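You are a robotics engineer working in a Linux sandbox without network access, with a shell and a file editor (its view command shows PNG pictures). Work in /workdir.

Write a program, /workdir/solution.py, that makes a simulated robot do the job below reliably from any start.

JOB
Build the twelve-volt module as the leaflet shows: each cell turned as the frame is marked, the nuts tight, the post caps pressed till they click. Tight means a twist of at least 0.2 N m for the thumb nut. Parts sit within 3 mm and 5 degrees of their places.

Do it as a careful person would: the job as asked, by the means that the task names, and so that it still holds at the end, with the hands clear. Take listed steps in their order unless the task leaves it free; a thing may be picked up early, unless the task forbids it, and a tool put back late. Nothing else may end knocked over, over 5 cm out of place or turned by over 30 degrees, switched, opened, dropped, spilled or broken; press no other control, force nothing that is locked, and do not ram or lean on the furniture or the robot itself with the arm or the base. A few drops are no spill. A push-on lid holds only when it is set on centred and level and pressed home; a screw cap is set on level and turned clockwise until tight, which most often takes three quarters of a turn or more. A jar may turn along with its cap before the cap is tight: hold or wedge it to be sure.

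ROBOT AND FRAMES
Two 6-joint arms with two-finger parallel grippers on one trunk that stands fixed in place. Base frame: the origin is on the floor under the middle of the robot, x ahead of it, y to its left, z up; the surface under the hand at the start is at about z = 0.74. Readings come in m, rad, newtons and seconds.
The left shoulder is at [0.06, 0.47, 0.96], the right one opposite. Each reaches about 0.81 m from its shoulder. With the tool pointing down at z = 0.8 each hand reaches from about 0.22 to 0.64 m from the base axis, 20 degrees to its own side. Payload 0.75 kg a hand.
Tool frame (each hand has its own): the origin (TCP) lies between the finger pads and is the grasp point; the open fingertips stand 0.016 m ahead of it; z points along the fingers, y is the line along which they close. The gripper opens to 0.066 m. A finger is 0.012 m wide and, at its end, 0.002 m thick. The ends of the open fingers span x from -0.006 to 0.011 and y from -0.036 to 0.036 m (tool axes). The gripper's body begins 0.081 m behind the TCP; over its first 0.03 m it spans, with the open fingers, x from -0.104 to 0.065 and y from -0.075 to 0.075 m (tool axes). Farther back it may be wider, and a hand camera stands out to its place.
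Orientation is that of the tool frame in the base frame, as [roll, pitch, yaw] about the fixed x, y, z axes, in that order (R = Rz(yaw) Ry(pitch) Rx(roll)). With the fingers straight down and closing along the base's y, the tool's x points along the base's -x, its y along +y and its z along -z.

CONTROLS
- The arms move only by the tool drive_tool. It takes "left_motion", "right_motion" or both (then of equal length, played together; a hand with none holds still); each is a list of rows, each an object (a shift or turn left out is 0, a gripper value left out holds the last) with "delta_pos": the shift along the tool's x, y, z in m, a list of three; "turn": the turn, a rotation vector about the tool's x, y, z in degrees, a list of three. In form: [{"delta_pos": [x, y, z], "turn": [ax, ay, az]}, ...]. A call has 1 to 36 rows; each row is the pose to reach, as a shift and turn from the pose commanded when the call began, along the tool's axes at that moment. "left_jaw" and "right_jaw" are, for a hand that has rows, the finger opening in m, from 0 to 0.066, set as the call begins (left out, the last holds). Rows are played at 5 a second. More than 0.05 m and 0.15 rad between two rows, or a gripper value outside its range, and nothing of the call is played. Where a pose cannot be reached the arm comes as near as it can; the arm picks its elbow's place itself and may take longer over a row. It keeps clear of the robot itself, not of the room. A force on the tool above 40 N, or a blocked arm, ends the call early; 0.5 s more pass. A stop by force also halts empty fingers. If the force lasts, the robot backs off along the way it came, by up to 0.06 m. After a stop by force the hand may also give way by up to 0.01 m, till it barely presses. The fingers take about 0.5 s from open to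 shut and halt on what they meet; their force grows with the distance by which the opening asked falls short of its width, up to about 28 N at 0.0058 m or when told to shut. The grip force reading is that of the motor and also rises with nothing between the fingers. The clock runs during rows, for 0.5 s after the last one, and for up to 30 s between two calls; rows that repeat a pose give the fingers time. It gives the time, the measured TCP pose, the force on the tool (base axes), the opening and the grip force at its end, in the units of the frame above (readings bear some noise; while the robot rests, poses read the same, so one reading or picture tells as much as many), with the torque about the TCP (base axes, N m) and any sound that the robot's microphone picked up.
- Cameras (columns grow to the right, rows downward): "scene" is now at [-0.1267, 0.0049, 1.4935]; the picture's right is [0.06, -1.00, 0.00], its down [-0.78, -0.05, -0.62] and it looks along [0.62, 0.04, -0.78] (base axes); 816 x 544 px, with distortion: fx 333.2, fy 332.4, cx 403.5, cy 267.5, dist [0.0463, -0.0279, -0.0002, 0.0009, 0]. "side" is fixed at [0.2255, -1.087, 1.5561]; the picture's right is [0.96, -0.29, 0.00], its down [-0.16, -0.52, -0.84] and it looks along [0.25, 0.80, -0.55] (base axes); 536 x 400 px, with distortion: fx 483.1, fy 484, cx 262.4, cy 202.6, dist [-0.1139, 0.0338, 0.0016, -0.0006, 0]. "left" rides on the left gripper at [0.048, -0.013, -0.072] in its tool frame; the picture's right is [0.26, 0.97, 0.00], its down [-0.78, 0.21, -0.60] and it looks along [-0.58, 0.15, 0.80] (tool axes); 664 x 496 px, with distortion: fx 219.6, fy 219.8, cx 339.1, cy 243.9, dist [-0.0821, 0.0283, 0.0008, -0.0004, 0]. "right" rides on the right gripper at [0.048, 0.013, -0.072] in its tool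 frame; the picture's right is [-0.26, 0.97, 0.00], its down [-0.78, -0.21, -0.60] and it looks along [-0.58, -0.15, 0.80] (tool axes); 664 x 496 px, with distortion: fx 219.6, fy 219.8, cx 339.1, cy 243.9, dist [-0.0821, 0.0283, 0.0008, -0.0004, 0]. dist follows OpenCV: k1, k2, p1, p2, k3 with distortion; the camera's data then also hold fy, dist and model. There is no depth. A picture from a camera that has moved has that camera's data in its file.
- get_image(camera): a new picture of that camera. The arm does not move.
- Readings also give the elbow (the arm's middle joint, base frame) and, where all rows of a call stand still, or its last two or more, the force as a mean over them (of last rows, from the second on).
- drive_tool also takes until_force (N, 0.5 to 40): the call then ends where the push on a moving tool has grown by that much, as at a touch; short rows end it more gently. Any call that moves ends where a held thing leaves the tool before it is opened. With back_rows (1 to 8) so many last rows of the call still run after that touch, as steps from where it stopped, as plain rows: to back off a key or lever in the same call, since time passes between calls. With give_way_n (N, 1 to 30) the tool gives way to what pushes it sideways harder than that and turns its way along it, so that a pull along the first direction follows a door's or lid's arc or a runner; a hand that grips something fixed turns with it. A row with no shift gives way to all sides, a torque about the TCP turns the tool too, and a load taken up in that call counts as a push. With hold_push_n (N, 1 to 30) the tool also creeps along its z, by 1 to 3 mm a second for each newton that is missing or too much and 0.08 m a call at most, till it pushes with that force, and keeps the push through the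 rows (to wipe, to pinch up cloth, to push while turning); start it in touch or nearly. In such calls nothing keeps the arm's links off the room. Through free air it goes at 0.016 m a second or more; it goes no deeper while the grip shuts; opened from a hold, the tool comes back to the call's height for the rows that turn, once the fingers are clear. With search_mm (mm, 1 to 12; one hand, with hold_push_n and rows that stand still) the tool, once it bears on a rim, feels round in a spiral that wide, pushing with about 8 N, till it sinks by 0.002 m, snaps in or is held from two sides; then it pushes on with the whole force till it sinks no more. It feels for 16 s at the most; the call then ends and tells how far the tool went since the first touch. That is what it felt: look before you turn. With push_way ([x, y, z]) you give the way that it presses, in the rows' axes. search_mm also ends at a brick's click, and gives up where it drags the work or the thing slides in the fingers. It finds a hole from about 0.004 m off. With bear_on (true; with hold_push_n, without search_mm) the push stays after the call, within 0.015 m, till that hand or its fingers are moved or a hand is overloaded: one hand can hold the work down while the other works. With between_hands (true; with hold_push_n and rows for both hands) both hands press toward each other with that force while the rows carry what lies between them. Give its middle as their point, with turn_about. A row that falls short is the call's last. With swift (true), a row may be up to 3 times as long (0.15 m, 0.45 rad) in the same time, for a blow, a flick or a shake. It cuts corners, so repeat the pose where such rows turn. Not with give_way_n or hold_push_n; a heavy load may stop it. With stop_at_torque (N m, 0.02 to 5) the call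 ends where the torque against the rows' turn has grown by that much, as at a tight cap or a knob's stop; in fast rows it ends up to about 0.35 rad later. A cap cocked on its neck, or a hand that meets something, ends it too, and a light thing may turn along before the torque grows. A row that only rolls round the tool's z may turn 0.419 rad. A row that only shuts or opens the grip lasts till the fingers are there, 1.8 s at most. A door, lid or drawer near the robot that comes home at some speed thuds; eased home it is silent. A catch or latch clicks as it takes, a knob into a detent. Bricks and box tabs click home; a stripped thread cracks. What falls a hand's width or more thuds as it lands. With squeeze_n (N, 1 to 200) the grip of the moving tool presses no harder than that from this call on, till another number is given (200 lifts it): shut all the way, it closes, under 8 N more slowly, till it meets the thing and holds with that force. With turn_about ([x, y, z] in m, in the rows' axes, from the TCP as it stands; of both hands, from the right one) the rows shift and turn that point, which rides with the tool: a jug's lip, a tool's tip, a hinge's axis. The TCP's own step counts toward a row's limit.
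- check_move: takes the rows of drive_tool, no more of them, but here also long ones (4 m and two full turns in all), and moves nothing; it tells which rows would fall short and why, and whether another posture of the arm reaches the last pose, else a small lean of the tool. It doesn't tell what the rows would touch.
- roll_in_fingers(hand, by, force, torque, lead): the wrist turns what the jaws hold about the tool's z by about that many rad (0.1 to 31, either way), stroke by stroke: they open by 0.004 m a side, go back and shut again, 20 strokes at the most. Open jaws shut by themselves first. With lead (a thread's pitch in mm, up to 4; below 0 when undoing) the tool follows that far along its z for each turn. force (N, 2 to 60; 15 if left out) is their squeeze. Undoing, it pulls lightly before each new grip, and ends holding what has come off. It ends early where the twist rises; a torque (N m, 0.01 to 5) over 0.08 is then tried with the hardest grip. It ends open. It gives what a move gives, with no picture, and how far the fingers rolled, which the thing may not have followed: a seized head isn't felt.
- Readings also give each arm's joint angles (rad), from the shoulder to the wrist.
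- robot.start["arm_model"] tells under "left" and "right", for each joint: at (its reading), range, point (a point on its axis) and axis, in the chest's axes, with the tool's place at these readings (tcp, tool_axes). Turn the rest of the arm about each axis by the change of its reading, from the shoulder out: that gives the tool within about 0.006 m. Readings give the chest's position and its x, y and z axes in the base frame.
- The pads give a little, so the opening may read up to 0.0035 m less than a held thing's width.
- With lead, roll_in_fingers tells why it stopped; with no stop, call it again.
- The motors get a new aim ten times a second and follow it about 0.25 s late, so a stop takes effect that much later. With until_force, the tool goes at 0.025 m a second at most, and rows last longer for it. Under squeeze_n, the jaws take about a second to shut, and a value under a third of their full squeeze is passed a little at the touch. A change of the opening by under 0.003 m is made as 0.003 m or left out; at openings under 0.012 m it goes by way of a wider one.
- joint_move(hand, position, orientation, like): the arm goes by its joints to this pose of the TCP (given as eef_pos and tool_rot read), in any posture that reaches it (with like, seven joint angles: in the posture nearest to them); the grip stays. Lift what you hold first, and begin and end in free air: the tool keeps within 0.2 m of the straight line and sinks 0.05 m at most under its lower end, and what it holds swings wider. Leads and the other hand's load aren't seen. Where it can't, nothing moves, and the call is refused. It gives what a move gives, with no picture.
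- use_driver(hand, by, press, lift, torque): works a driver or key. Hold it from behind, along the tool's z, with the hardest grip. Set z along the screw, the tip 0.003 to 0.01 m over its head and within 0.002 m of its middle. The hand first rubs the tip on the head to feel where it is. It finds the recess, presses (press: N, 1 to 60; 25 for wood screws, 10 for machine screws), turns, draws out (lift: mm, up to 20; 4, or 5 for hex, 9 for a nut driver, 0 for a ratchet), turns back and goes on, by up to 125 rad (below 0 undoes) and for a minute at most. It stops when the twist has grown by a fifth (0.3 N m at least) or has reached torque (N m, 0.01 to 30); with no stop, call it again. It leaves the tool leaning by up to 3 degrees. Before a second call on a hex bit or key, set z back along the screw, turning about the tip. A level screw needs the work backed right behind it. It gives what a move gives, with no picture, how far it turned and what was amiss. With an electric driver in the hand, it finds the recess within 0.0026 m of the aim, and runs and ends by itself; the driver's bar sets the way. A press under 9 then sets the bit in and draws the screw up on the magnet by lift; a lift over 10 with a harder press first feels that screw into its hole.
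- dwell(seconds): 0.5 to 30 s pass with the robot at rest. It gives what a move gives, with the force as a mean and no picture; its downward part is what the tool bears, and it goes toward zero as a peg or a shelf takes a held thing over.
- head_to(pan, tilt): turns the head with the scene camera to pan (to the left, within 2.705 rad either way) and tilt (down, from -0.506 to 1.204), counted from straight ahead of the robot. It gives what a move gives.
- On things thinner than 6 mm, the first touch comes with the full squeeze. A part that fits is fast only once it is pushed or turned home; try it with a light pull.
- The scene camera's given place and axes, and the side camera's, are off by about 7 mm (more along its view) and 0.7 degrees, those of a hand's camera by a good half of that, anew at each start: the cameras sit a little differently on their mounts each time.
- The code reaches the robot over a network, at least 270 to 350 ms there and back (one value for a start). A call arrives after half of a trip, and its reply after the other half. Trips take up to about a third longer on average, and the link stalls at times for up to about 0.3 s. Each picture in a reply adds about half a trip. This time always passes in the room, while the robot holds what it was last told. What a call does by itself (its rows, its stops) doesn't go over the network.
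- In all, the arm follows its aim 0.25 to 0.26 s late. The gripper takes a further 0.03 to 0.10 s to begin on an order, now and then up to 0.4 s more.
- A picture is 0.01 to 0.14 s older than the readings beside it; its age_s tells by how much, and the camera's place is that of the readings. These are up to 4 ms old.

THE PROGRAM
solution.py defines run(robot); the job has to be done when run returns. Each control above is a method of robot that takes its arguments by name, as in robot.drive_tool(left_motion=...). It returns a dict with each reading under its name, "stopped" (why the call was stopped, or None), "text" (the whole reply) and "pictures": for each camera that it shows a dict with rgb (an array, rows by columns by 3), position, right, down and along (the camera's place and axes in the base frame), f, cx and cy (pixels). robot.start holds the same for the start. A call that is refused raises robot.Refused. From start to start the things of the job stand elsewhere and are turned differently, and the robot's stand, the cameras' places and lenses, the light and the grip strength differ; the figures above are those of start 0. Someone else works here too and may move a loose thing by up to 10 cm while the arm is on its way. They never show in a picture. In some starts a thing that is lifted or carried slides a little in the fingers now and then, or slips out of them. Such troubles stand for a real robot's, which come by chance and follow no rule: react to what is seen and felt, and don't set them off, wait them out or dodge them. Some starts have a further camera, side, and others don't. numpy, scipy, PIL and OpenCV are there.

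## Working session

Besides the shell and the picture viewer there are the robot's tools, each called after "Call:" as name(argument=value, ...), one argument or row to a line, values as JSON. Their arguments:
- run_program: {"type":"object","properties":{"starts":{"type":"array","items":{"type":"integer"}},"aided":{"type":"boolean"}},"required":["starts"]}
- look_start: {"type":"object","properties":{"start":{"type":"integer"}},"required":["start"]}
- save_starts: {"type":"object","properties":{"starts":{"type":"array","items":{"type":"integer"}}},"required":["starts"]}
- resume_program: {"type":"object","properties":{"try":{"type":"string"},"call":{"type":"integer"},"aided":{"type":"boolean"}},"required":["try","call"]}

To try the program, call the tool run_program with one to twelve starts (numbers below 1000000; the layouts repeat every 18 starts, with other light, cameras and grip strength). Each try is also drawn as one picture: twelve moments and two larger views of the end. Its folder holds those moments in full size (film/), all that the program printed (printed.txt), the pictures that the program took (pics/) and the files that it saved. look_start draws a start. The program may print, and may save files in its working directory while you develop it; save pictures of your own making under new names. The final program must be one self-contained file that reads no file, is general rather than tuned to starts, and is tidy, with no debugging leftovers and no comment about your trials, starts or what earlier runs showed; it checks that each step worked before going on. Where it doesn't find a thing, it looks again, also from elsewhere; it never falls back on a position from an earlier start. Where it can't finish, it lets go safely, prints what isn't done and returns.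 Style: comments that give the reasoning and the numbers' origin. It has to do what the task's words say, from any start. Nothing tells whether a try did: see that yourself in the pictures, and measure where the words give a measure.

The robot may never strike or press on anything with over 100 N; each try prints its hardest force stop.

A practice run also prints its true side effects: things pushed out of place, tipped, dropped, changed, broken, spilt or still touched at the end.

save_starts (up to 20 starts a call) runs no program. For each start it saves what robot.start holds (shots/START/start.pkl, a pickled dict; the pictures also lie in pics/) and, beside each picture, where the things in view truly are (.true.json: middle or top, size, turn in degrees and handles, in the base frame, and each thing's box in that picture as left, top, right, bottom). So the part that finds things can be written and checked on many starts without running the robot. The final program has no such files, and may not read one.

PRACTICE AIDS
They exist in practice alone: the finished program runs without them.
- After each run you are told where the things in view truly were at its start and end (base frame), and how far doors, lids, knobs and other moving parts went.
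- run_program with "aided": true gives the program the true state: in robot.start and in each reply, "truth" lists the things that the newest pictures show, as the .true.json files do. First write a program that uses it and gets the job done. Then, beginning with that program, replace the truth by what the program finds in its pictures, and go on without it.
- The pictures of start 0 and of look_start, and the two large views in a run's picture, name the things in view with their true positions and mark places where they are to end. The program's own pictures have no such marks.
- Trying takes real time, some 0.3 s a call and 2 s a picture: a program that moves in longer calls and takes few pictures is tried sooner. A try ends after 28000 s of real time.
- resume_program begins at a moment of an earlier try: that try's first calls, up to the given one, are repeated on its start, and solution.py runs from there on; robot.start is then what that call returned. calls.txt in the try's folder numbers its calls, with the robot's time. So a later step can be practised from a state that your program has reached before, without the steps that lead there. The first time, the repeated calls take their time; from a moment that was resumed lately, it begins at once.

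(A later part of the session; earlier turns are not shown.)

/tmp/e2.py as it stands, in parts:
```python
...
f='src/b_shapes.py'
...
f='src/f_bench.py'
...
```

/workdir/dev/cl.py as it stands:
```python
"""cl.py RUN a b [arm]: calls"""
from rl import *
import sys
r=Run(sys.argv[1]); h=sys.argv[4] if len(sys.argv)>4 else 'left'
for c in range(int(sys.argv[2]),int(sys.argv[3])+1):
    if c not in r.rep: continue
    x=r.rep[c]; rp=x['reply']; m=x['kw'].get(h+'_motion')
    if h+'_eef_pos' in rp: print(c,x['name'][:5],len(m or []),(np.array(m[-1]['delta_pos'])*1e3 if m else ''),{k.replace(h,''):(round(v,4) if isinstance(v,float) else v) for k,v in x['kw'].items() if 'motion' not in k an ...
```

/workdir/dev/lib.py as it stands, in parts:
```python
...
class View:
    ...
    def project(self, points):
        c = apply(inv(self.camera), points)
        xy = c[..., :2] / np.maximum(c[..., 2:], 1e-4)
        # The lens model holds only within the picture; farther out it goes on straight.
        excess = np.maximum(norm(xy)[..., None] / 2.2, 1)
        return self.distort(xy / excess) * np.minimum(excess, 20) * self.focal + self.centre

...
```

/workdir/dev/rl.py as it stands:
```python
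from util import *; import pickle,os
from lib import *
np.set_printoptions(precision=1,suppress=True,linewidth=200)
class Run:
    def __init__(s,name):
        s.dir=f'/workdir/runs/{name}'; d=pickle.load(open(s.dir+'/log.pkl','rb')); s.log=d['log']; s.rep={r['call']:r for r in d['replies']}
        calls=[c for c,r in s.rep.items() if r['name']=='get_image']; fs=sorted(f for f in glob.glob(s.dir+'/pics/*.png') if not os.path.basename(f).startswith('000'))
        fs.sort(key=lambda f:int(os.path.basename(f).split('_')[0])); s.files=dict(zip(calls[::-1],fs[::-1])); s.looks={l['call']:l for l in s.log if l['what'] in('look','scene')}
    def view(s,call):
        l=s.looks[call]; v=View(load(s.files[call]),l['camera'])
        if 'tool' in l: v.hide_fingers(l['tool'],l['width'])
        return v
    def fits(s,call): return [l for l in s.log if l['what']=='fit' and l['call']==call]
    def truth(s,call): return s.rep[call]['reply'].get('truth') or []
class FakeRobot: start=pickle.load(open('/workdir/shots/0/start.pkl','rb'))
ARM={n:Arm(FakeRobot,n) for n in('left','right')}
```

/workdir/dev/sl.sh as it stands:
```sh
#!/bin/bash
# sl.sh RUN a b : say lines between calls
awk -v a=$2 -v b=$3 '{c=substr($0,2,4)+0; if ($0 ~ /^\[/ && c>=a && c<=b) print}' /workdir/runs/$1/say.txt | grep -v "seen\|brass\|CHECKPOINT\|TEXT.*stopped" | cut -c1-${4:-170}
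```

```bash
cd /workdir/dev; grep -h "seated nut\| in " ../runs/025_start{4,7,34}/say.txt | grep -B1 "seated nut" | grep -v "^--" | paste - - | sed -e 's/  */ /g' | cut -c1-150; ./sl.sh 025_start7 742 756 170
```

```text
[342 668.7] in 6.652 [1.7, -1.4, 6.0] 0.024	[343 668.7] seated nut [0.16 0.21 6.78] 1.563
[430 847.1] in 7.062 [-0.1, 0.0, 8.3] 0.024	[431 847.1] seated nut [0.52 0.42 7.52] 1.550
[523 1033.0] in 5.558 [2.1, -1.6, 10.1] 0.024	[524 1033.0] seated nut [0.21 0.46 6. ] 1.953
[609 1212.8] in 5.996 [1.4, -0.1, 8.7] 0.024	[610 1212.8] seated nut [0.44 0.16 6.4 ] 1.138
[699 1393.5] in 6.310 [1.7, -0.7, 10.2] 0.024	[700 1393.5] seated nut [0.53 0.81 7.22] 2.343
[791 1584.4] in 6.750 [3.0, -2.3, 8.3] 0.024	[792 1584.4] seated nut [-1.72 9.68 17.04] 10.449
[797 1592.9] in 6.822 [3.5, -2.0, 12.4] 0.023	[798 1592.9] seated nut [0.61 1.74 7.89] 2.766
[313 620.2] in 6.578 [1.9, -3.3, 11.2] 0.024	[314 620.2] seated nut [0.25 0.94 7.22] 1.565
[392 788.4] in 7.437 [1.5, -0.6, 11.9] 0.024	[393 788.4] seated nut [-1.49 9.46 17.26] 9.518
[398 796.1] in 7.267 [1.5, -0.5, 9.2] 0.023	[399 796.1] seated nut [0.2 1.21 6.83] 2.643
[483 972.1] in 6.195 [5.5, -2.5, 12.7] 0.024	[484 972.1] seated nut [0.45 1.18 6.49] 2.246
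[565 1144.6] in 6.259 [3.2, -4.2, 10.0] 0.024	[566 1144.6] seated nut [-1.9 10.48 19.24] 11.068
[571 1152.5] in 7.259 [2.8, -1.3, 10.5] 0.023	[572 1152.5] seated nut [0.11 0.88 7.52] 2.379
[665 1338.9] in 6.955 [1.9, 0.3, 8.1] 0.023	[666 1338.9] seated nut [0.82 0.58 7.37] 1.557
[747 1507.3] in 7.098 [2.8, -3.8, 9.9] 0.024	[748 1507.3] seated nut [-1.03 7.29 14.09] 7.348
[777 1560.3] in 7.259 [3.6, -4.1, 10.6] 0.023	[778 1560.3] seated nut [0.65 0.69 7.12] 1.449
[337 669.2] in 6.551 [0.5, -0.3, 7.0] 0.024	[338 669.2] seated nut [-0.55 0.78 7.09] 1.864
[421 844.1] in 6.065 [0.0, -0.5, 4.6] 0.024	[422 844.1] seated nut [0.57 1.56 6.07] 1.158
[520 1038.2] in 6.290 [2.0, -0.9, 8.9] 0.023	[521 1038.2] seated nut [0.45 1.13 6.91] 2.033
[609 1222.0] in 6.871 [1.7, -1.4, 12.4] 0.024	[610 1222.0] seated nut [0.19 0.76 6.96] 0.915
[696 1398.5] in 5.624 [8.2, -5.7, 12.8] 0.023	[697 1398.5] seated nut [ 0.58 -0.02 6.72] 2.380
[784 1581.4] in 6.937 [5.1, -5.1, 12.3] 0.024	[785 1581.4] seated nut [-0.59 7.44 14.55] 9.044
[790 1589.5] in 6.582 [1.8, -2.1, 8.2] 0.023	[791 1589.5] seated nut [0.07 1.25 7.22] 1.577
[742 1499.3]    shut 0.024 33.000
[744 1502.4]    direct frame 0.685 464 [-0.03  1.11  1.74  0.55 -0.22 -0.77]
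[744 1502.4]    held nut 1.000 34 [-0.32  0.03  0.95  0.17  1.8  -0.01]
[744 1502.4]    focus 0.825 137 [-0.11  0.26 -0.31]
[744 1502.4]    line up [ 2.5  -0.15 21.37  1.25  0.15  0.39]
[746 1504.7]    direct frame 0.628 379 [ 0.53  0.15  0.62 -0.03  0.12 -0.05]
[746 1504.7]    held nut 0.939 33 [-0.04  0.   -0.01 -0.03 -0.2   0.  ]
[746 1504.7]    focus 0.802 121 [-0.35  0.12 -0.61]
[746 1504.7]    line up [-0.49 -0.8   0.2  -0.16  0.04 -0.15]
[747 1507.3]    in 7.098 [2.8, -3.8, 9.9] 0.024
[748 1507.3]    held nut 0.824 34 [ 6.61 -1.19 -7.42  0.21  7.21  0.07]
[748 1507.3]    seated nut [-1.03  7.29 14.09] 7.348
[748 1507.3] SETBACK Moved('the nut does not go down on its seat')
[750 1509.9]    direct frame 0.352 324 [-3.77 -1.5  -0.16 -0.17  1.17 -1.42]
[750 1509.9]    spot 0.140 0.042 0.071 537 [-80.99 -65.36   1.16  -0.04   0.46  78.31]
[750 1509.9]    spot 0.140 0.031 0.061 446 [ 39.45 -31.39  -0.47  -0.79  -0.49 113.  ]
[751 1512.9] STOPPED drive_tool stopped in row 6 (left hand): the force on the tool passed its limit at 40 N (the readings are from after the stop); the commanded pose is
[751 1512.9] SETBACK Setback('the left arm stopped: stopped in row 6 (left hand): the force on the tool passed its limit at 40 N (the readings are from after the stop); t
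[755 1521.3]    held nut 1.000 34 [-6.47  1.42 11.42 -1.23 -4.35  0.12]
[756 1523.5]    set down nut [ 3.1   0.74  1.28  0.06 -0.44  0.15]
```

```bash
cd /workdir/dev; ./sl.sh 025_start28 636 700 150 | grep -v "focus\|spot"; cat v3.py
```

```text
[637 1270.4]    at grasp nut [ 0.12  0.8  -0.77  0.35 -0.06 -0.18]
[638 1271.9]    shut 0.024 24.000
[640 1277.2]    direct frame 0.719 662 [-0.12  0.39  0.32  0.21  0.08  0.05]
[640 1277.2]    held nut 0.886 35 [-0.82 -0.12  0.61  0.62  0.55 -0.01]
[640 1277.2]    line up [-1.38 -0.63 22.52  0.92  0.38 -0.25]
[642 1279.5]    direct frame 0.715 603 [-0.09 -0.01  0.56  0.15 -0.22 -0.09]
[642 1279.5]    held nut 0.886 35 [ 0.18  0.14 -0.23 -0.4   0.25  0.  ]
[642 1279.5]    line up [-0.68  0.78  0.66  0.26 -0.35 -0.14]
[643 1281.8]    in 6.256 [1.9, -2.8, 9.7] 0.023
[644 1281.8]    held nut 0.758 33 [ 7.74 -1.19 -9.26  0.23  8.4   0.07]
[644 1281.8]    seated nut [-1.49  8.16 15.48] 8.496
[644 1281.8] SETBACK Moved('the nut does not go down on its seat')
[646 1284.8]    direct frame 0.664 566 [-1.88  0.64  0.33  0.12 -0.12 -0.91]
[646 1284.8]    held nut 0.941 34 [-6.87  1.17 13.33 -0.64 -1.72  0.02]
[646 1284.8]    line up [ -0.27  -0.13 -11.41   0.73   1.53   1.1 ]
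[648 1287.0]    direct frame 0.683 564 [-0.27  0.45  0.6  -0.07 -0.17  0.1 ]
[648 1287.0]    held nut 0.857 35 [-0.36  0.13  0.34 -0.12 -0.77  0.01]
[648 1287.0]    line up [ -0.18   0.18 -11.52   0.5    1.     0.46]
[650 1289.1]    direct frame 0.685 559 [-0.59 -0.01  1.61  0.13 -0.1   0.44]
[650 1289.1]    held nut 0.829 35 [-0.38 -0.06  0.18  0.22 -1.   -0.03]
[650 1289.1]    line up [ -0.15   0.7  -11.78  -0.16   1.05  -0.36]
[651 1291.2]    in 7.412 [9.6, -8.9, 0.0] 0.023
[652 1291.2]    held nut 0.714 35 [ 6.79 -1.18 -8.94  0.48  6.48  0.05]
[652 1291.2]    seated nut [-0.52  8.06 15.58] 6.270
[652 1291.2] SETBACK Moved('the nut does not go down on its seat')
[653 1294.0] STOPPED drive_tool stopped in row 5 (left hand): the held thing left the tool; the commanded pose is now the measured one
[653 1294.0] SETBACK Setback('the left arm stopped: stopped in row 5 (left hand): the held thing left the tool; the commanded pose is now the measured
[662 1306.8] carry nut right 0 [ 565.67 -379.99  744.  ] -> [320. -20. 740.]
[664 1314.0]    direct nut 1.000 50 [ 2.13 -2.24 -2.17 -0.12  0.04 -0.  ]
[666 1316.2]    direct nut 0.981 52 [-0.55  0.87  0.72  0.05  0.26 -0.01]
[667 1318.1]    at grasp nut [ 0.28 -0.66  0.42  0.06 -0.17 -0.04]
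[668 1319.5]    shut 0.023 24.200
[670 1326.4]    held nut 0.886 35 [-1.46 -0.01  2.16  0.14  1.73 -0.  ]
[671 1328.4]    set down nut [-0.61  0.33 -0.13  0.27 -0.1   0.16]
[673 1331.4] take nut [319.39 -19.67 740.  ]
[676 1344.2]    direct nut 0.896 48 [-0.63  1.36 -0.97  0.08  0.01  0.  ]
[678 1346.1]    direct nut 0.918 49 [ 0.2   0.16 -0.65  0.09  0.11 -0.  ]
[680 1349.4]    at grasp nut [ 0.03  0.05  0.01  0.3   0.04 -0.2 ]
[681 1350.8]    shut 0.023 24.000
[683 1356.3]    direct frame 0.734 647 [-2.35  3.5   0.84  0.24 -0.19  0.75]
[683 1356.3]    held nut 0.735 34 [-0.81  0.13  0.75 -0.    0.87 -0.  ]
[683 1356.3]    line up [ 1.96 -2.87 21.47  0.91  0.26 -0.57]
[685 1358.6]    direct frame 0.715 607 [ 0.18  0.61  1.09  0.04 -0.12 -0.01]
[685 1358.6]    held nut 0.794 34 [ 7.35 -1.11 -8.8   0.14  8.4   0.09]
[685 1358.6]    line up [ 0.02  6.11 13.55  7.96 -1.24  0.  ]
[687 1361.0]    direct frame 0.690 578 [-0.15  0.35  0.08 -0.17  0.12 -0.03]
[687 1361.0]    held nut 0.676 34 [-3.    0.58  3.86 -0.22 -2.57 -0.14]
[687 1361.0]    line up [ 2.27 -2.87 10.01 -3.01 -0.75  0.24]
[689 1363.5]    direct frame 0.689 588 [-0.21  0.29  0.36  0.04 -0.02  0.08]
[689 1363.5]    held nut 0.714 35 [-3.34  0.41  4.1   0.28 -3.48  0.05]
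[689 1363.5]    line up [ 2.07 -5.71  6.21 -4.39  0.02  0.03]
[691 1365.6]    direct frame 0.718 600 [-0.12  0.69  0.42  0.12 -0.15  0.16]
[691 1365.6]    held nut 0.743 35 [-0.17 -0.07 -0.11  0.11 -0.73  0.01]
[691 1365.6]    line up [ 1.33 -1.35  6.1  -1.65 -0.17 -0.01]
[693 1367.8]    direct frame 0.709 602 [ 0.19  0.19  0.95 -0.16 -0.11 -0.02]
[693 1367.8]    held nut 0.735 34 [ 6.38 -0.98 -7.4   0.24  7.67  0.05]
[693 1367.8]    line up [ 1.44  6.35 13.    7.5  -1.59  0.3 ]
[695 1372.0]    in 30.021 [-4.6, 6.8, 30.0] 0.024
[696 1389.0] TEXT drive_tool the left tool went since the first touch: [-0.0004, 0.0087, -0.0008]
[696 1389.0]    searched 28.830
[697 1389.0]    held nut 0.794 34 [-4.05  0.91  5.32 -0.01  2.65 -0.18]
[697 1389.0]    seated nut [ 4.62  1.9  24.68] 1.661
[697 1389.0] SETBACK Moved('the nut does not go down on its seat')
"""v3.py COLSxSIZE run:call[:kind]... : overlay of the logged fit itself"""
from rl import *; from viz import *
import sys
def B(l): return [(SHAPES[k],T) for k,T in l]
ims=[]
for a in sys.argv[2:]:
    n,c,*o=a.split(':'); r=Run(n); c=int(c); v=r.view(c); fs=[]
    for f in r.fits(c):
        if o and o[0] not in f['kind']: continue
        g=refine(v,f['T'],B(f['parts']),[1e-6]*6,B(f['others']),f['floor'],spans=(2,)); fs.append(g); print(a,f['kind'],'%.2f %.2f'%(f['support'],g.support),g.count)
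    ims.append(overlay(v,fs,s=int(sys.argv[1].split('x')[1]),pad=25))
cv2.imwrite('/tmp/v.png',tile(ims,int(sys.argv[1].split('x')[0])))
```

```bash
cd /workdir/dev; python3 v3.py 3x400 025_start28:642:nut 025_start28:644:nut 025_start28:685:nut 025_start7:393:nut 025_start7:748:nut 025_start4:792:nut; python3 - <<E
from rl import *
r=Run('025_start28')
for c in (642,644,646,652,683,685,693,697):
    print(c,[(t['centre'],t['tilt']) for t in r.truth(c) if 'nut' in t['name'] and t['centre'][1]>0])
E
```

```text
025_start28:642:nut nut 0.89 0.89 35
025_start28:644:nut nut 0.76 0.76 33
025_start28:685:nut nut 0.79 0.79 34
025_start7:393:nut nut 0.71 0.64 36
025_start7:748:nut nut 0.82 0.82 34
025_start4:792:nut nut 0.71 0.66 35
642 [([0.436, 0.231, 0.846], 0), ([0.366, 0.197, 0.846], 0), ([0.429, 0.185, 0.846], 0), ([0.357, 0.152, 0.866], 1)]
644 [([0.436, 0.231, 0.846], 0), ([0.366, 0.197, 0.846], 0), ([0.429, 0.185, 0.846], 0), ([0.358, 0.151, 0.852], 0)]
646 [([0.435, 0.232, 0.847], 0), ([0.365, 0.198, 0.847], 0), ([0.427, 0.185, 0.847], 0), ([0.356, 0.152, 0.853], 0)]
652 [([0.435, 0.232, 0.846], 0), ([0.364, 0.198, 0.847], 0), ([0.427, 0.185, 0.847], 0), ([0.356, 0.154, 0.853], 1)]
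683 [([0.434, 0.231, 0.846], 0), ([0.363, 0.198, 0.846], 0), ([0.356, 0.15, 0.887], 1), ([0.426, 0.185, 0.846], 0), ([0.354, 0.152, 0.852], 0)]
685 [([0.434, 0.231, 0.846], 0), ([0.363, 0.198, 0.846], 0), ([0.354, 0.151, 0.87], 0), ([0.426, 0.185, 0.846], 0), ([0.354, 0.152, 0.852], 0)]
693 [([0.434, 0.231, 0.846], 0), ([0.363, 0.198, 0.846], 0), ([0.356, 0.152, 0.87], 1), ([0.426, 0.185, 0.846], 0), ([0.354, 0.152, 0.852], 0)]
697 [([0.434, 0.231, 0.846], 0), ([0.364, 0.198, 0.846], 0), ([0.359, 0.153, 0.87], 0), ([0.426, 0.185, 0.847], 0), ([0.355, 0.153, 0.852], 0)]
```

View /tmp/v.png

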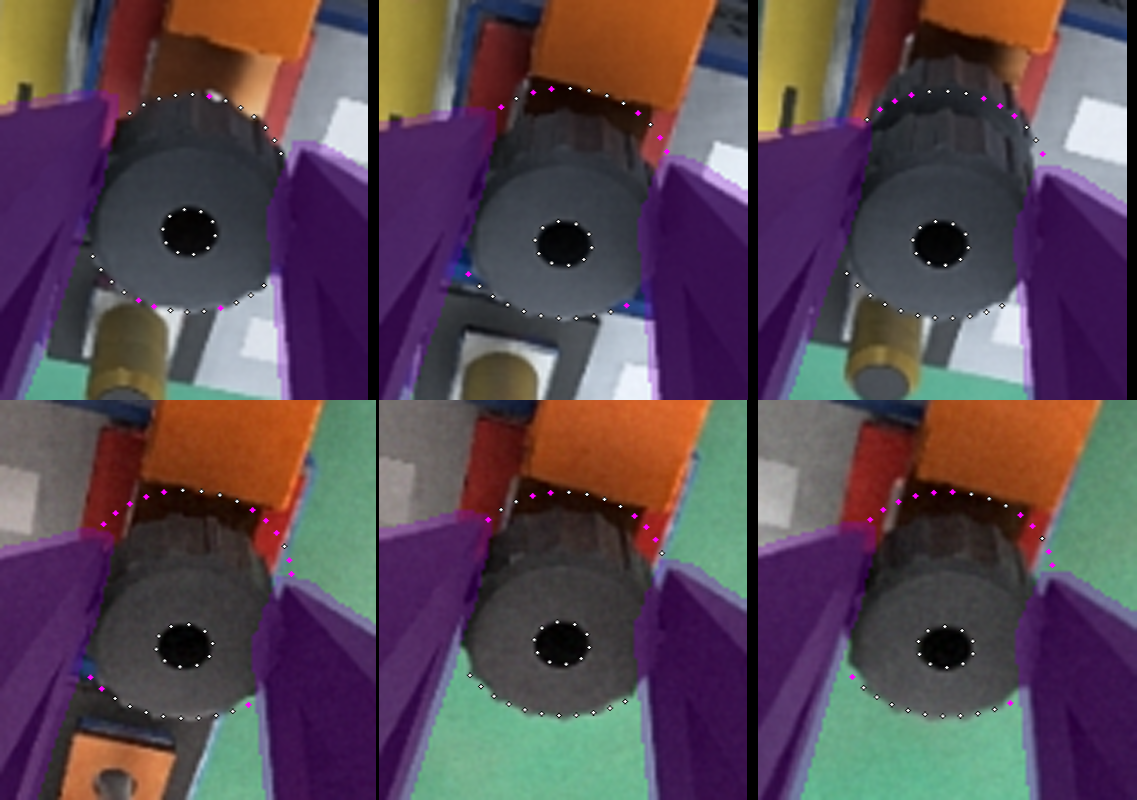

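```bash
cd /workdir/dev; ./sl.sh 025_start1 68 92 130 | grep -v "learn\|seen"; echo; ./sl.sh 025_start37 67 71 130; echo; ./sl.sh 025_start19 290 300 130 | grep -v "learn\|seen"; echo;  ./sl.sh 025_start13 799 827 110 | grep -v "learn\|seen\|focus";  ./sl.sh 025_start16 790 801 110 | grep -v "learn\|seen\|focus"
```

```text
[ 68  145.5] slide [554.26   4.6  740.  ] -> [375. 160. 740.] 24 []
[ 68  145.5] drag left 45 [375. 160. 740.]
[ 70  150.4]    direct frame 0.756 348 [-0.06 -1.73 -0.27  0.01 -0.17  0.08]
[ 72  153.0]    direct frame 0.575 268 [-0.26 -0.42  0.86  0.24  0.82  0.54]
[ 72  153.0]    spot 0.030 0.149 0.217 249 [ 0.89 30.97  0.98 -0.71  0.17 -3.7 ]
[ 72  153.0]    spot 0.140 0.215 0.329 258 [ 0.41 44.37  0.09 -1.26  0.88 -0.68]
[ 72  153.0]    spot 0.140 0.018 0.032 62 [-116.6    64.77    0.63   -0.22   -0.08  168.27]
[ 72  153.0] SETBACK Moved('the frame stands elsewhere')
[ 72  153.0] slide [554.05   2.87 740.7 ] -> [375. 160. 740.] 24 []
[ 72  153.0] drag left 50 [375. 160. 740.]
[ 74  157.2]    direct frame 0.739 337 [ 0.36  0.64 -0.76 -0.25 -0.76 -0.55]
[ 76  159.6]    direct frame 0.566 265 [-0.45 -0.6   0.6   0.38  0.4   0.36]
[ 76  159.6]    spot 0.030 0.155 0.229 258 [ 2.01 27.92 -1.72 -2.23  0.59 -4.59]
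[ 76  159.6]    spot 0.140 0.214 0.327 272 [ 2.5  43.95  0.77 -1.49 -0.73 -1.5 ]
[ 76  159.6]    spot 0.140 0.070 0.124 145 [ -65.82  -58.94   -1.65    0.03    0.67 -105.76]
[ 76  159.6]    spot 0.140 0.037 0.068 59 [-116.54   66.64   -0.68    0.48   -0.02  169.24]
[ 77  162.5]    at grasp frame [-0.06  0.23  0.04 -0.24 -0.16  0.12]
[ 78  163.9]    shut 0.011 27.500
[ 80  173.9]    lag [ 7.76 15.75 -0.92 -0.02 -0.14  3.54] 0.011
[ 82  176.8]    lag [ 2.58  3.2  -0.95 -0.38 -0.38  2.68] 0.011
[ 85  180.6]    direct frame 0.522 347 [ 4.62 -0.34 -0.12  0.13 -2.27  0.28]
[ 85  180.6]    spot 0.030 0.285 0.407 359 [10.22 28.3   0.48 -0.39  0.57 -0.52]
[ 85  180.6]    spot 0.140 0.180 0.248 375 [15.86 35.34 -2.01  1.84  0.2   6.25]
[ 85  180.6]    spot 0.140 0.067 0.109 248 [-44.65 125.81   1.64   0.25  -0.75  88.61]
[ 85  180.6]    spot 0.140 0.093 0.167 66 [ -98.23   13.92   -1.66   -0.28    0.2  -160.52]
[ 91  190.9] take red-post cell [522.86 222.19 740.  ]

[ 68  140.3] slide [554.14   4.51 740.  ] -> [375. 160. 740.] 24 []
[ 68  140.3] drag left 45 [375. 160. 740.]
[ 70  145.3]    direct frame 0.112 365 [ 3.07 -1.09 -1.44  0.93 -1.02  1.41]

[290  555.4]    held nut 1.000 36 [-0.51 -0.15  0.21  0.34  1.12 -0.01]
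[291  557.7]    set down nut [ 0.32  1.76 -0.42  0.27  0.05 -0.17]
[293  561.0] take nut [320.32 -18.24 740.  ]
[296  571.1]    direct nut 0.898 49 [ 0.08 -3.46 -1.01  0.13  0.11 -0.01]
[298  573.0]    direct nut 0.000 50 [-2.9  -0.25  1.12 -0.12 -0.11 -0.01]
[298  573.0]    spot 0.140 0.166 0.244 41 [-42.51  40.64  -0.43  -0.04   0.13  -0.12]
[298  573.0]    spot 0.140 0.090 0.189 53 [-62.55  15.36   4.64  -0.     0.     0.02]
[298  573.0]    spot 0.140 0.000 0.188 16 [-41.78 -32.76   1.2   -0.12  -0.11  -0.  ]
[298  573.0]    spot 0.140 0.000 0.000 17 [-62.99 -51.49   1.24  -0.13  -0.12  -0.  ]

[799 1647.5]    turn 1.430 0.080 0.024 19.400
[800 1649.5]    regrip [-0.33  0.23  0.31]
[801 1652.2]    turn 1.431 -0.010 0.024 19.800
[802 1654.1]    regrip [0.27 0.34 1.2 ]
[803 1656.6]    turn 1.429 0.020 0.024 20.100
[804 1658.7]    regrip [ 0.27 -0.36  2.64]
[807 1662.5] SETBACK Setback('the hand does not settle round the nut')
[817 1687.5]    direct frame 0.731 491 [-0.3  -0.95  0.45  0.16 -0.09 -0.11]
[817 1687.5]    inspect nut 0.846 52 [-0.07  0.41  2.75  0.51  0.16  0.  ] 0.471
[819 1691.6]    regrip [-1.93 -0.76 19.62]
[825 1699.5] SETBACK Setback('the hand does not settle round the nut')
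[790 1575.0]    turn 2.784 0.080 0.024 14.800
[791 1579.2]    regrip [ 0.3  -4.89  0.3 ]
[794 1586.1]    turn 2.785 0.020 0.024 13.000
[795 1590.3]    regrip [ 0.5  -0.67 -1.19]
[796 1594.4]    turn 2.787 -0.010 0.024 14.000
[797 1598.4]    regrip [-0.1  -0.35 -3.72]
[800 1602.1] SETBACK Setback('the hand does not settle round the nut')
```

```bash
cd /workdir/dev; python3 cl.py 025_start13 802 807 | cut -c1-200;  python3 cl.py 025_start13 818 825| cut -c1-200; python3 cl.py 025_start16 795 800| cut -c1-200; python3 - <<E
from rl import *
for n,c in (('025_start19',298),('025_start37',70)):
    r=Run(n)
    for cc in sorted(r.looks):
        if c-3<=cc<=c+8: print(n,cc,[(t['name'][:5],t['centre'],t['yaw']) for t in r.truth(cc) if ('nut' in t['name'] and t['centre'][0]<.45 and c>200) or ('frame' in t['name'] and c<100)])
r=Run('025_start13'); print([(c,r.rep[c]['reply']['left_joint angles']) for c in (803,823)])
E
python3 v3.py 3x380 025_start1:72:frame 025_start1:85:frame 025_start37:70:frame
```

```text
802 drive 5 [0. 0. 0.] {'_jaw': 0.037} [479.9 116.  860.6] [176.5  -3.8 123.2] [-3.0, 2.2, -1.0] -0.03 0.0367 
803 drive 7 [0. 0. 0.] {'stop_at_torque': 0.2, '_jaw': 0.0} [479.1 116.  861.2] [-177.6   -4.7   55.6] [-3.9, 1.9, 0.2] 0.02 0.0241 
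804 drive 5 [0. 0. 0.] {'_jaw': 0.037} [479.9 115.3 862. ] [176.5  -3.7 123.2] [-6.7, 6.6, -2.3] 0.02 0.0371 
805 drive 3 [ 1.4 -2.5 13.2] {} [479.5 114.7 860.7] [176.7  -3.7 123.9] [2.1, -0.3, 3.8] -0.02 0.0371 
806 drive 2 [1.5 0.5 1.7] {} [479.3 114.9 858.9] [176.6  -3.6 124. ] [3.5, -3.8, 4.1] -0.01 0.0371 
807 drive 1 [ -3.3   0.4 -13.9] {} [479.  114.7 856. ] [176.6  -3.5 124. ] [11.4, -10.4, 1.8] -0.01 0.0371 
818 drive 4 [-3.7 -2.6 19.7] {'_jaw': 0.037} [479.4 115.3 881.8] [179.3  -5.5  89.8] [2.6, -1.6, 4.4] 0.0 0.0371 
819 drive 4 [0. 0. 0.] {'_jaw': 0.037} [479.  115.5 879.4] [176.4  -4.2 123.2] [-4.1, 3.2, 0.8] -0.03 0.0371 
820 drive 3 [-1.2  1.2 22.1] {} [480.1 117.  856.9] [176.5  -4.4 123.9] [-4.2, 3.0, 2.2] 0.04 0.0371 
821 drive 3 [ -5.7   3.6 -28.8] {} [482.8 115.3 861.7] [176.5  -3.6 124.2] [1.5, -1.4, -4.8] 0.02 0.0371 
822 drive 2 [ 3.4 -2.9  4.8] {} [483.2 115.7 862.3] [176.3  -3.5 124.1] [11.6, -9.6, -1.5] 0.03 0.0371 
823 drive 2 [ 4.3 -4.1 23.4] {} [479.5 118.4 858.3] [176.6  -4.4 123.9] [2.2, -1.8, 3.5] 0.0 0.0374 
824 drive 2 [-3.7  1.3 -5. ] {} [479.9 116.7 859.6] [176.5  -4.1 123.8] [-10.8, 9.9, 0.3] -0.06 0.0371 
825 drive 1 [ 1.2  2.  -9. ] {} [479.1 116.9 856.7] [176.5  -4.1 123.8] [11.5, -10.7, -0.3] 0.0 0.0374 
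795 drive 16 [0. 0. 0.] {'_jaw': 0.037} [447.3  98.5 866.9] [178.1   1.1 -63.3] [-0.9, 0.4, -1.6] -0.02 0.0366 
796 drive 16 [0. 0. 0.] {'_jaw': 0.0215} [446.5  98.4 866.4] [179.3   2.3 -22.7] [-3.4, 1.7, -0.3] -0.01 0.0237 
797 drive 16 [0. 0. 0.] {'_jaw': 0.037} [446.7  98.8 864.4] [177.9   1.2 -63.2] [0.3, -1.3, -1.5] 0.03 0.0366 
798 drive 3 [-1.6  0.4 -9.8] {} [445.4 100.5 865.7] [177.9   1.7 -62.6] [7.5, -8.1, -3.1] -0.01 0.0366 
799 drive 2 [ 2.   0.4 -0. ] {} [446.7  99.4 866.8] [178.1   1.1 -62.2] [12.7, -12.0, -1.0] -0.05 0.0366 
800 drive 1 [-0.8 -0.7 10.1] {} [446.   99.3 865.5] [178.    1.  -62.1] [8.0, -7.2, 0.5] -0.01 0.0366 
025_start19 296 [('thumb', [0.317, -0.021, 0.749], 158.0)]
025_start19 298 [('thumb', [0.366, -0.049, 0.749], 155.0)]
025_start19 306 [('thumb', [0.366, -0.049, 0.749], 155.0)]
025_start37 70 [('modul', [0.503, 0.038, 0.762], -90.0)]
025_start37 76 [('modul', [0.488, 0.048, 0.762], -91.0)]
025_start37 78 [('modul', [0.488, 0.048, 0.762], -91.0)]
[(803, [0.73, 0.843, 0.0, 0.909, -0.077, 1.44, -1.429]), (823, [0.726, 0.848, 0.0, 0.913, -0.079, 1.44, -0.244])]
025_start1:72:frame frame 0.57 0.60 263
025_start1:85:frame frame 0.52 0.55 350
025_start37:70:frame frame 0.11 0.12 365
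```

View /tmp/v.png

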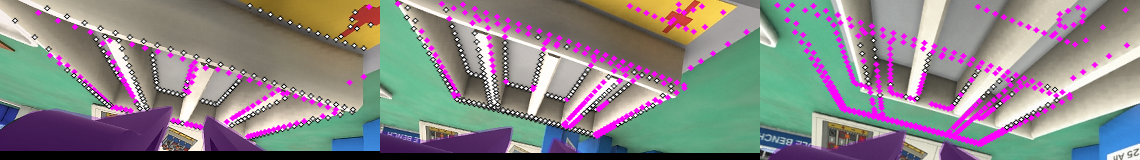

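```bash
cd /workdir/dev; ./sl.sh 025_start25 136 154 150 | grep -v "seen\|learn"; python3 cl.py 025_start25 144 149 | cut -c1-200; python3 - <<E
from rl import *
import cv2
r=Run('025_start25')
cs=[c for c in sorted(r.looks) if 140<c<166]
for c in cs[:4]: print(c,[(t['name'][:5],t['centre'],t['yaw'],t['tilt'],t['size']) for t in r.truth(c) if 'cell' in t['name']])
ims=[cv2.resize(cv2.imread(r.files[c]),(664,496)) for c in cs]
print(cs)
cv2.imwrite('/tmp/v.png',np.vstack([np.hstack([ims[1],ims[2]]),np.hstack([ims[3],ims[-1]])]))
E
```

```text
[137  294.7]    drawn [ 1.03  0.22  1.47  0.18 -0.51  0.13]
[140  299.1] take cell [581.03 460.22 740.  ]
[142  302.0]    direct cell 0.975 161 [-0.26 -0.71  1.98 -0.01  0.24 -0.15]
[144  304.2]    direct cell 0.969 160 [ 0.43  0.2  -0.25 -0.   -0.23  0.04]
[145  306.4]    at grasp cell [ 0.15 -0.72 -0.25 -0.17  0.29  0.1 ]
[146  308.4]    shut 0.034 22.900
[147  311.9] STOPPED drive_tool stopped in row 11 (left hand): the held thing left the tool; the commanded pose is now the measured one
[147  311.9] SETBACK Setback('the left arm stopped: stopped in row 11 (left hand): the held thing left the tool; the commanded pose is now the measure
[154  321.6] NOTE survey {'link': 3, 'nut': 6, 'red cap': 1, 'black cap': 1}
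145 drive 3 [-1.9  0.2 35.2] {} [570.8 466.3 823.3] [179.3  -3.9 162.9] [3.6, 0.3, 2.8] 0.02 0.0498 
146 drive 2 [0. 0. 0.] {'_jaw': 0.0} [570.4 467.1 821.8] [179.   -3.8 162.9] [-4.2, 0.8, 7.1] -0.03 0.0337 
147 drive 36 [  51.  -193.3 -159.1] {} [573.4 466.9 914.8] [178.4  -2.5 163.3] [-1.7, 0.6, 0.1] -0.03 0.0  row 11 (left hand): the held thing left the tool;
148 drive 1 [ 0.2 -0.2  2.6] {} [573.6 467.  914. ] [178.4  -2.4 163.3] [-2.9, 0.1, -0.3] 0.0 0.0 
149 drive 2 [0. 0. 0.] {'_jaw': 0.005} [573.5 466.9 914. ] [178.4  -2.4 163.3] [-3.9, 0.3, -0.8] -0.03 0.0059 
142 [('red-p', [0.408, 0.239, 0.802], -98.0, 0, [0.034, 0.1, 0.107]), ('two-s', [0.569, 0.467, 0.79], 76.0, 0, [0.034, 0.1, 0.1]), ('two-s', [0.401, 0.194, 0.799], 82.0, 0, [0.034, 0.1, 0.1]), ('black', [0.568, 0.367, 0.793], -116.0, 0, [0.034, 0.1, 0.107])]
144 [('red-p', [0.408, 0.239, 0.802], -98.0, 0, [0.034, 0.1, 0.107]), ('two-s', [0.569, 0.467, 0.79], 76.0, 0, [0.034, 0.1, 0.1]), ('two-s', [0.401, 0.194, 0.799], 82.0, 0, [0.034, 0.1, 0.1]), ('black', [0.568, 0.367, 0.793], -116.0, 0, [0.034, 0.1, 0.107])]
154 [('red-p', [0.408, 0.239, 0.802], -98.0, 0, [0.034, 0.1, 0.107]), ('two-s', [0.554, 0.406, 0.757], -94.0, 90, [0.034, 0.1, 0.1]), ('two-s', [0.401, 0.194, 0.799], 82.0, 0, [0.034, 0.1, 0.1]), ('black', [0.552, 0.271, 0.757], 101.0, 90, [0.034, 0.1, 0.107])]
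156 [('red-p', [0.408, 0.239, 0.802], -98.0, 0, [0.034, 0.1, 0.107]), ('two-s', [0.554, 0.406, 0.757], -94.0, 90, [0.034, 0.1, 0.1]), ('two-s', [0.401, 0.194, 0.799], 82.0, 0, [0.034, 0.1, 0.1]), ('black', [0.552, 0.271, 0.757], 101.0, 90, [0.034, 0.1, 0.107])]
[142, 144, 154, 156, 161, 164]
```

View /tmp/v.png

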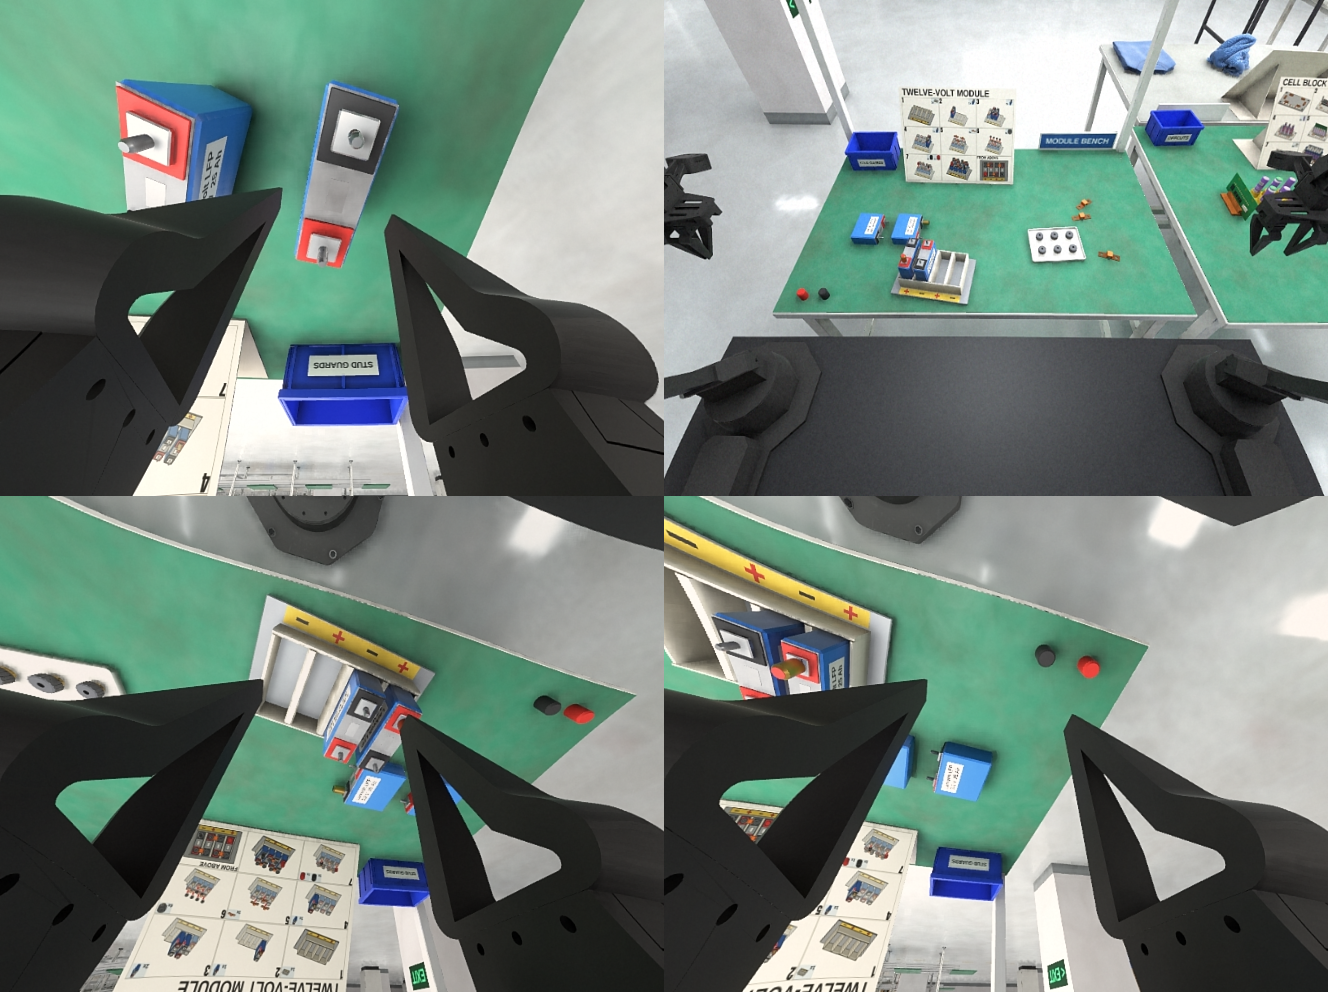

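```bash
cd /workdir/dev; python3 - <<E
from rl import *
import glob,os
for d in sorted(glob.glob('/workdir/runs/0[12]*')):
    if not os.path.exists(d+'/log.pkl'): continue
    try: r=Run(os.path.basename(d))
    except Exception as e: continue
    cs=sorted(r.rep)
    for c in cs:
        x=r.rep[c]; s=x['reply'].get('stopped') or ''
        if 'left the tool' in s:
            h='left' if '(left' in s else 'right'
            g=[k for k in cs if k<c and r.rep[k]['kw'].get(h+'_jaw')==0.0]
            if not g: continue
            g=g[-1]; p0=np.array(r.rep[g]['reply'][h+'_eef_pos']); p1=np.array(x['reply'][h+'_eef_pos'])
            print(os.path.basename(d),c,c-g,h,'w %.0f'%(r.rep[g]['reply'][h+'_width']*1e3),s[11:17],'of',len(x['kw'][h+'_motion']),(p1-p0)*1e3,'dt %.1f'%(x['reply']['time']-r.rep[g]['reply']['time']),x['reply'].get('heard'))
E
```

```text
015_start3 96 1 left w 34 row 7  of 29 [ 1.2 -1.6 48.4] dt 2.7 None
023_start1 268 1 left w 18 row 8  of 16 [ -1.4  -0.4 136.1] dt 2.8 None
023_start10 208 1 left w 34 row 10 of 32 [ 1.9 -1.  69.9] dt 3.5 None
023_start10 225 1 left w 34 row 13 of 31 [-3.3 -2.8 71.1] dt 3.5 None
023_start4 283 1 right w 18 row 7  of 28 [-11.8  14.   44.7] dt 2.7 None
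023_start4 313 1 left w 18 row 7  of 18 [ -0.8  -0.5 133.1] dt 2.9 None
023_start7 83 1 left w 34 row 7  of 31 [ 1.8 -0.7 52. ] dt 2.8 None
024_start10 298 1 right w 15 row 16 of 31 [-87.9 102.6  41.1] dt 4.6 None
024_start10 327 1 left w 18 row 8  of 17 [  2.2   4.5 119.2] dt 2.6 thud
025_start25 147 1 left w 34 row 11 of 36 [ 3.  -0.2 93. ] dt 3.5 None
025_start28 201 1 left w 34 row 8  of 36 [ 1.9 -1.  49.6] dt 2.8 None
025_start28 653 15 left w 24 row 5  of 7 [ 37.1 168.2 138.3] dt 22.1 None
025_start37 246 1 left w 18 row 6  of 24 [  0.    0.2 112.8] dt 2.6 None
025_start7 233 1 left w 18 row 6  of 22 [ -0.1  -1.  102.6] dt 2.4 None
```

```bash
cd /workdir/dev; cat viz.py; python3 - <<E
from rl import *
import cv2
ims=[]
for n,c,k in (('024_start10',346,'link'),('024_start10',348,'link'),('024_start10',352,'link')):
    r=Run(n); v=r.view(c); f=[f for f in r.fits(c) if f['kind']==k][0]
    u,w=v.project(f['T'][:3,3]).astype(int); im=cv2.imread(r.files[c]); ims.append(cv2.resize(im[max(0,w-80):max(0,w-80)+160,u-80:u+80],(400,400),interpolation=cv2.INTER_CUBIC))
r=Run('025_start25')
for c,(u,w,h) in ((154,(275,250,55)),(164,(275,285,55)),(174,(300,260,110))):
    im=cv2.imread(r.files[c]); ims.append(cv2.resize(im[w-h:w+h,u-h:u+h],(400,400),interpolation=cv2.INTER_CUBIC))
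cv2.imwrite('/tmp/v.png',np.vstack([np.hstack(ims[:3]),np.hstack(ims[3:])]))
E
```

```text
import cv2,numpy as np
def overlay(view,fits,s=3,pad=15,box=None):
    pts=np.concatenate([f.debug[0] for f in fits if hasattr(f,'debug')] or [np.array([[330,240.]])])
    x0,y0=np.maximum(pts.min(0)-pad,0).astype(int); x1,y1=np.minimum(pts.max(0)+pad,view.size).astype(int)
    if box: x0,y0,x1,y1=box
    if s>20: s=s/max(x1-x0,y1-y0)
    im=view.rgb[y0:y1,x0:x1,::-1].copy(); h=view.hidden[y0:y1,x0:x1]>0; im[h]=im[h]*.7+np.array([60,0,40])
    im=cv2.resize(im,None,fx=s,fy=s,interpolation=cv2.INTER_CUBIC)
    for f in fits:
        if not hasattr(f,'debug'): continue
        for p,c in zip(f.debug[0],f.debug[1]):
            q=tuple(np.round(((p-[x0,y0]+.5)*s-.5)*8).astype(int))
            cv2.circle(im,q,18,(0,0,0) if c else (255,0,255),-1,cv2.LINE_AA,3); cv2.circle(im,q,8,(255,255,255) if c else (255,0,255),-1,cv2.LINE_AA,3)
    return im
```

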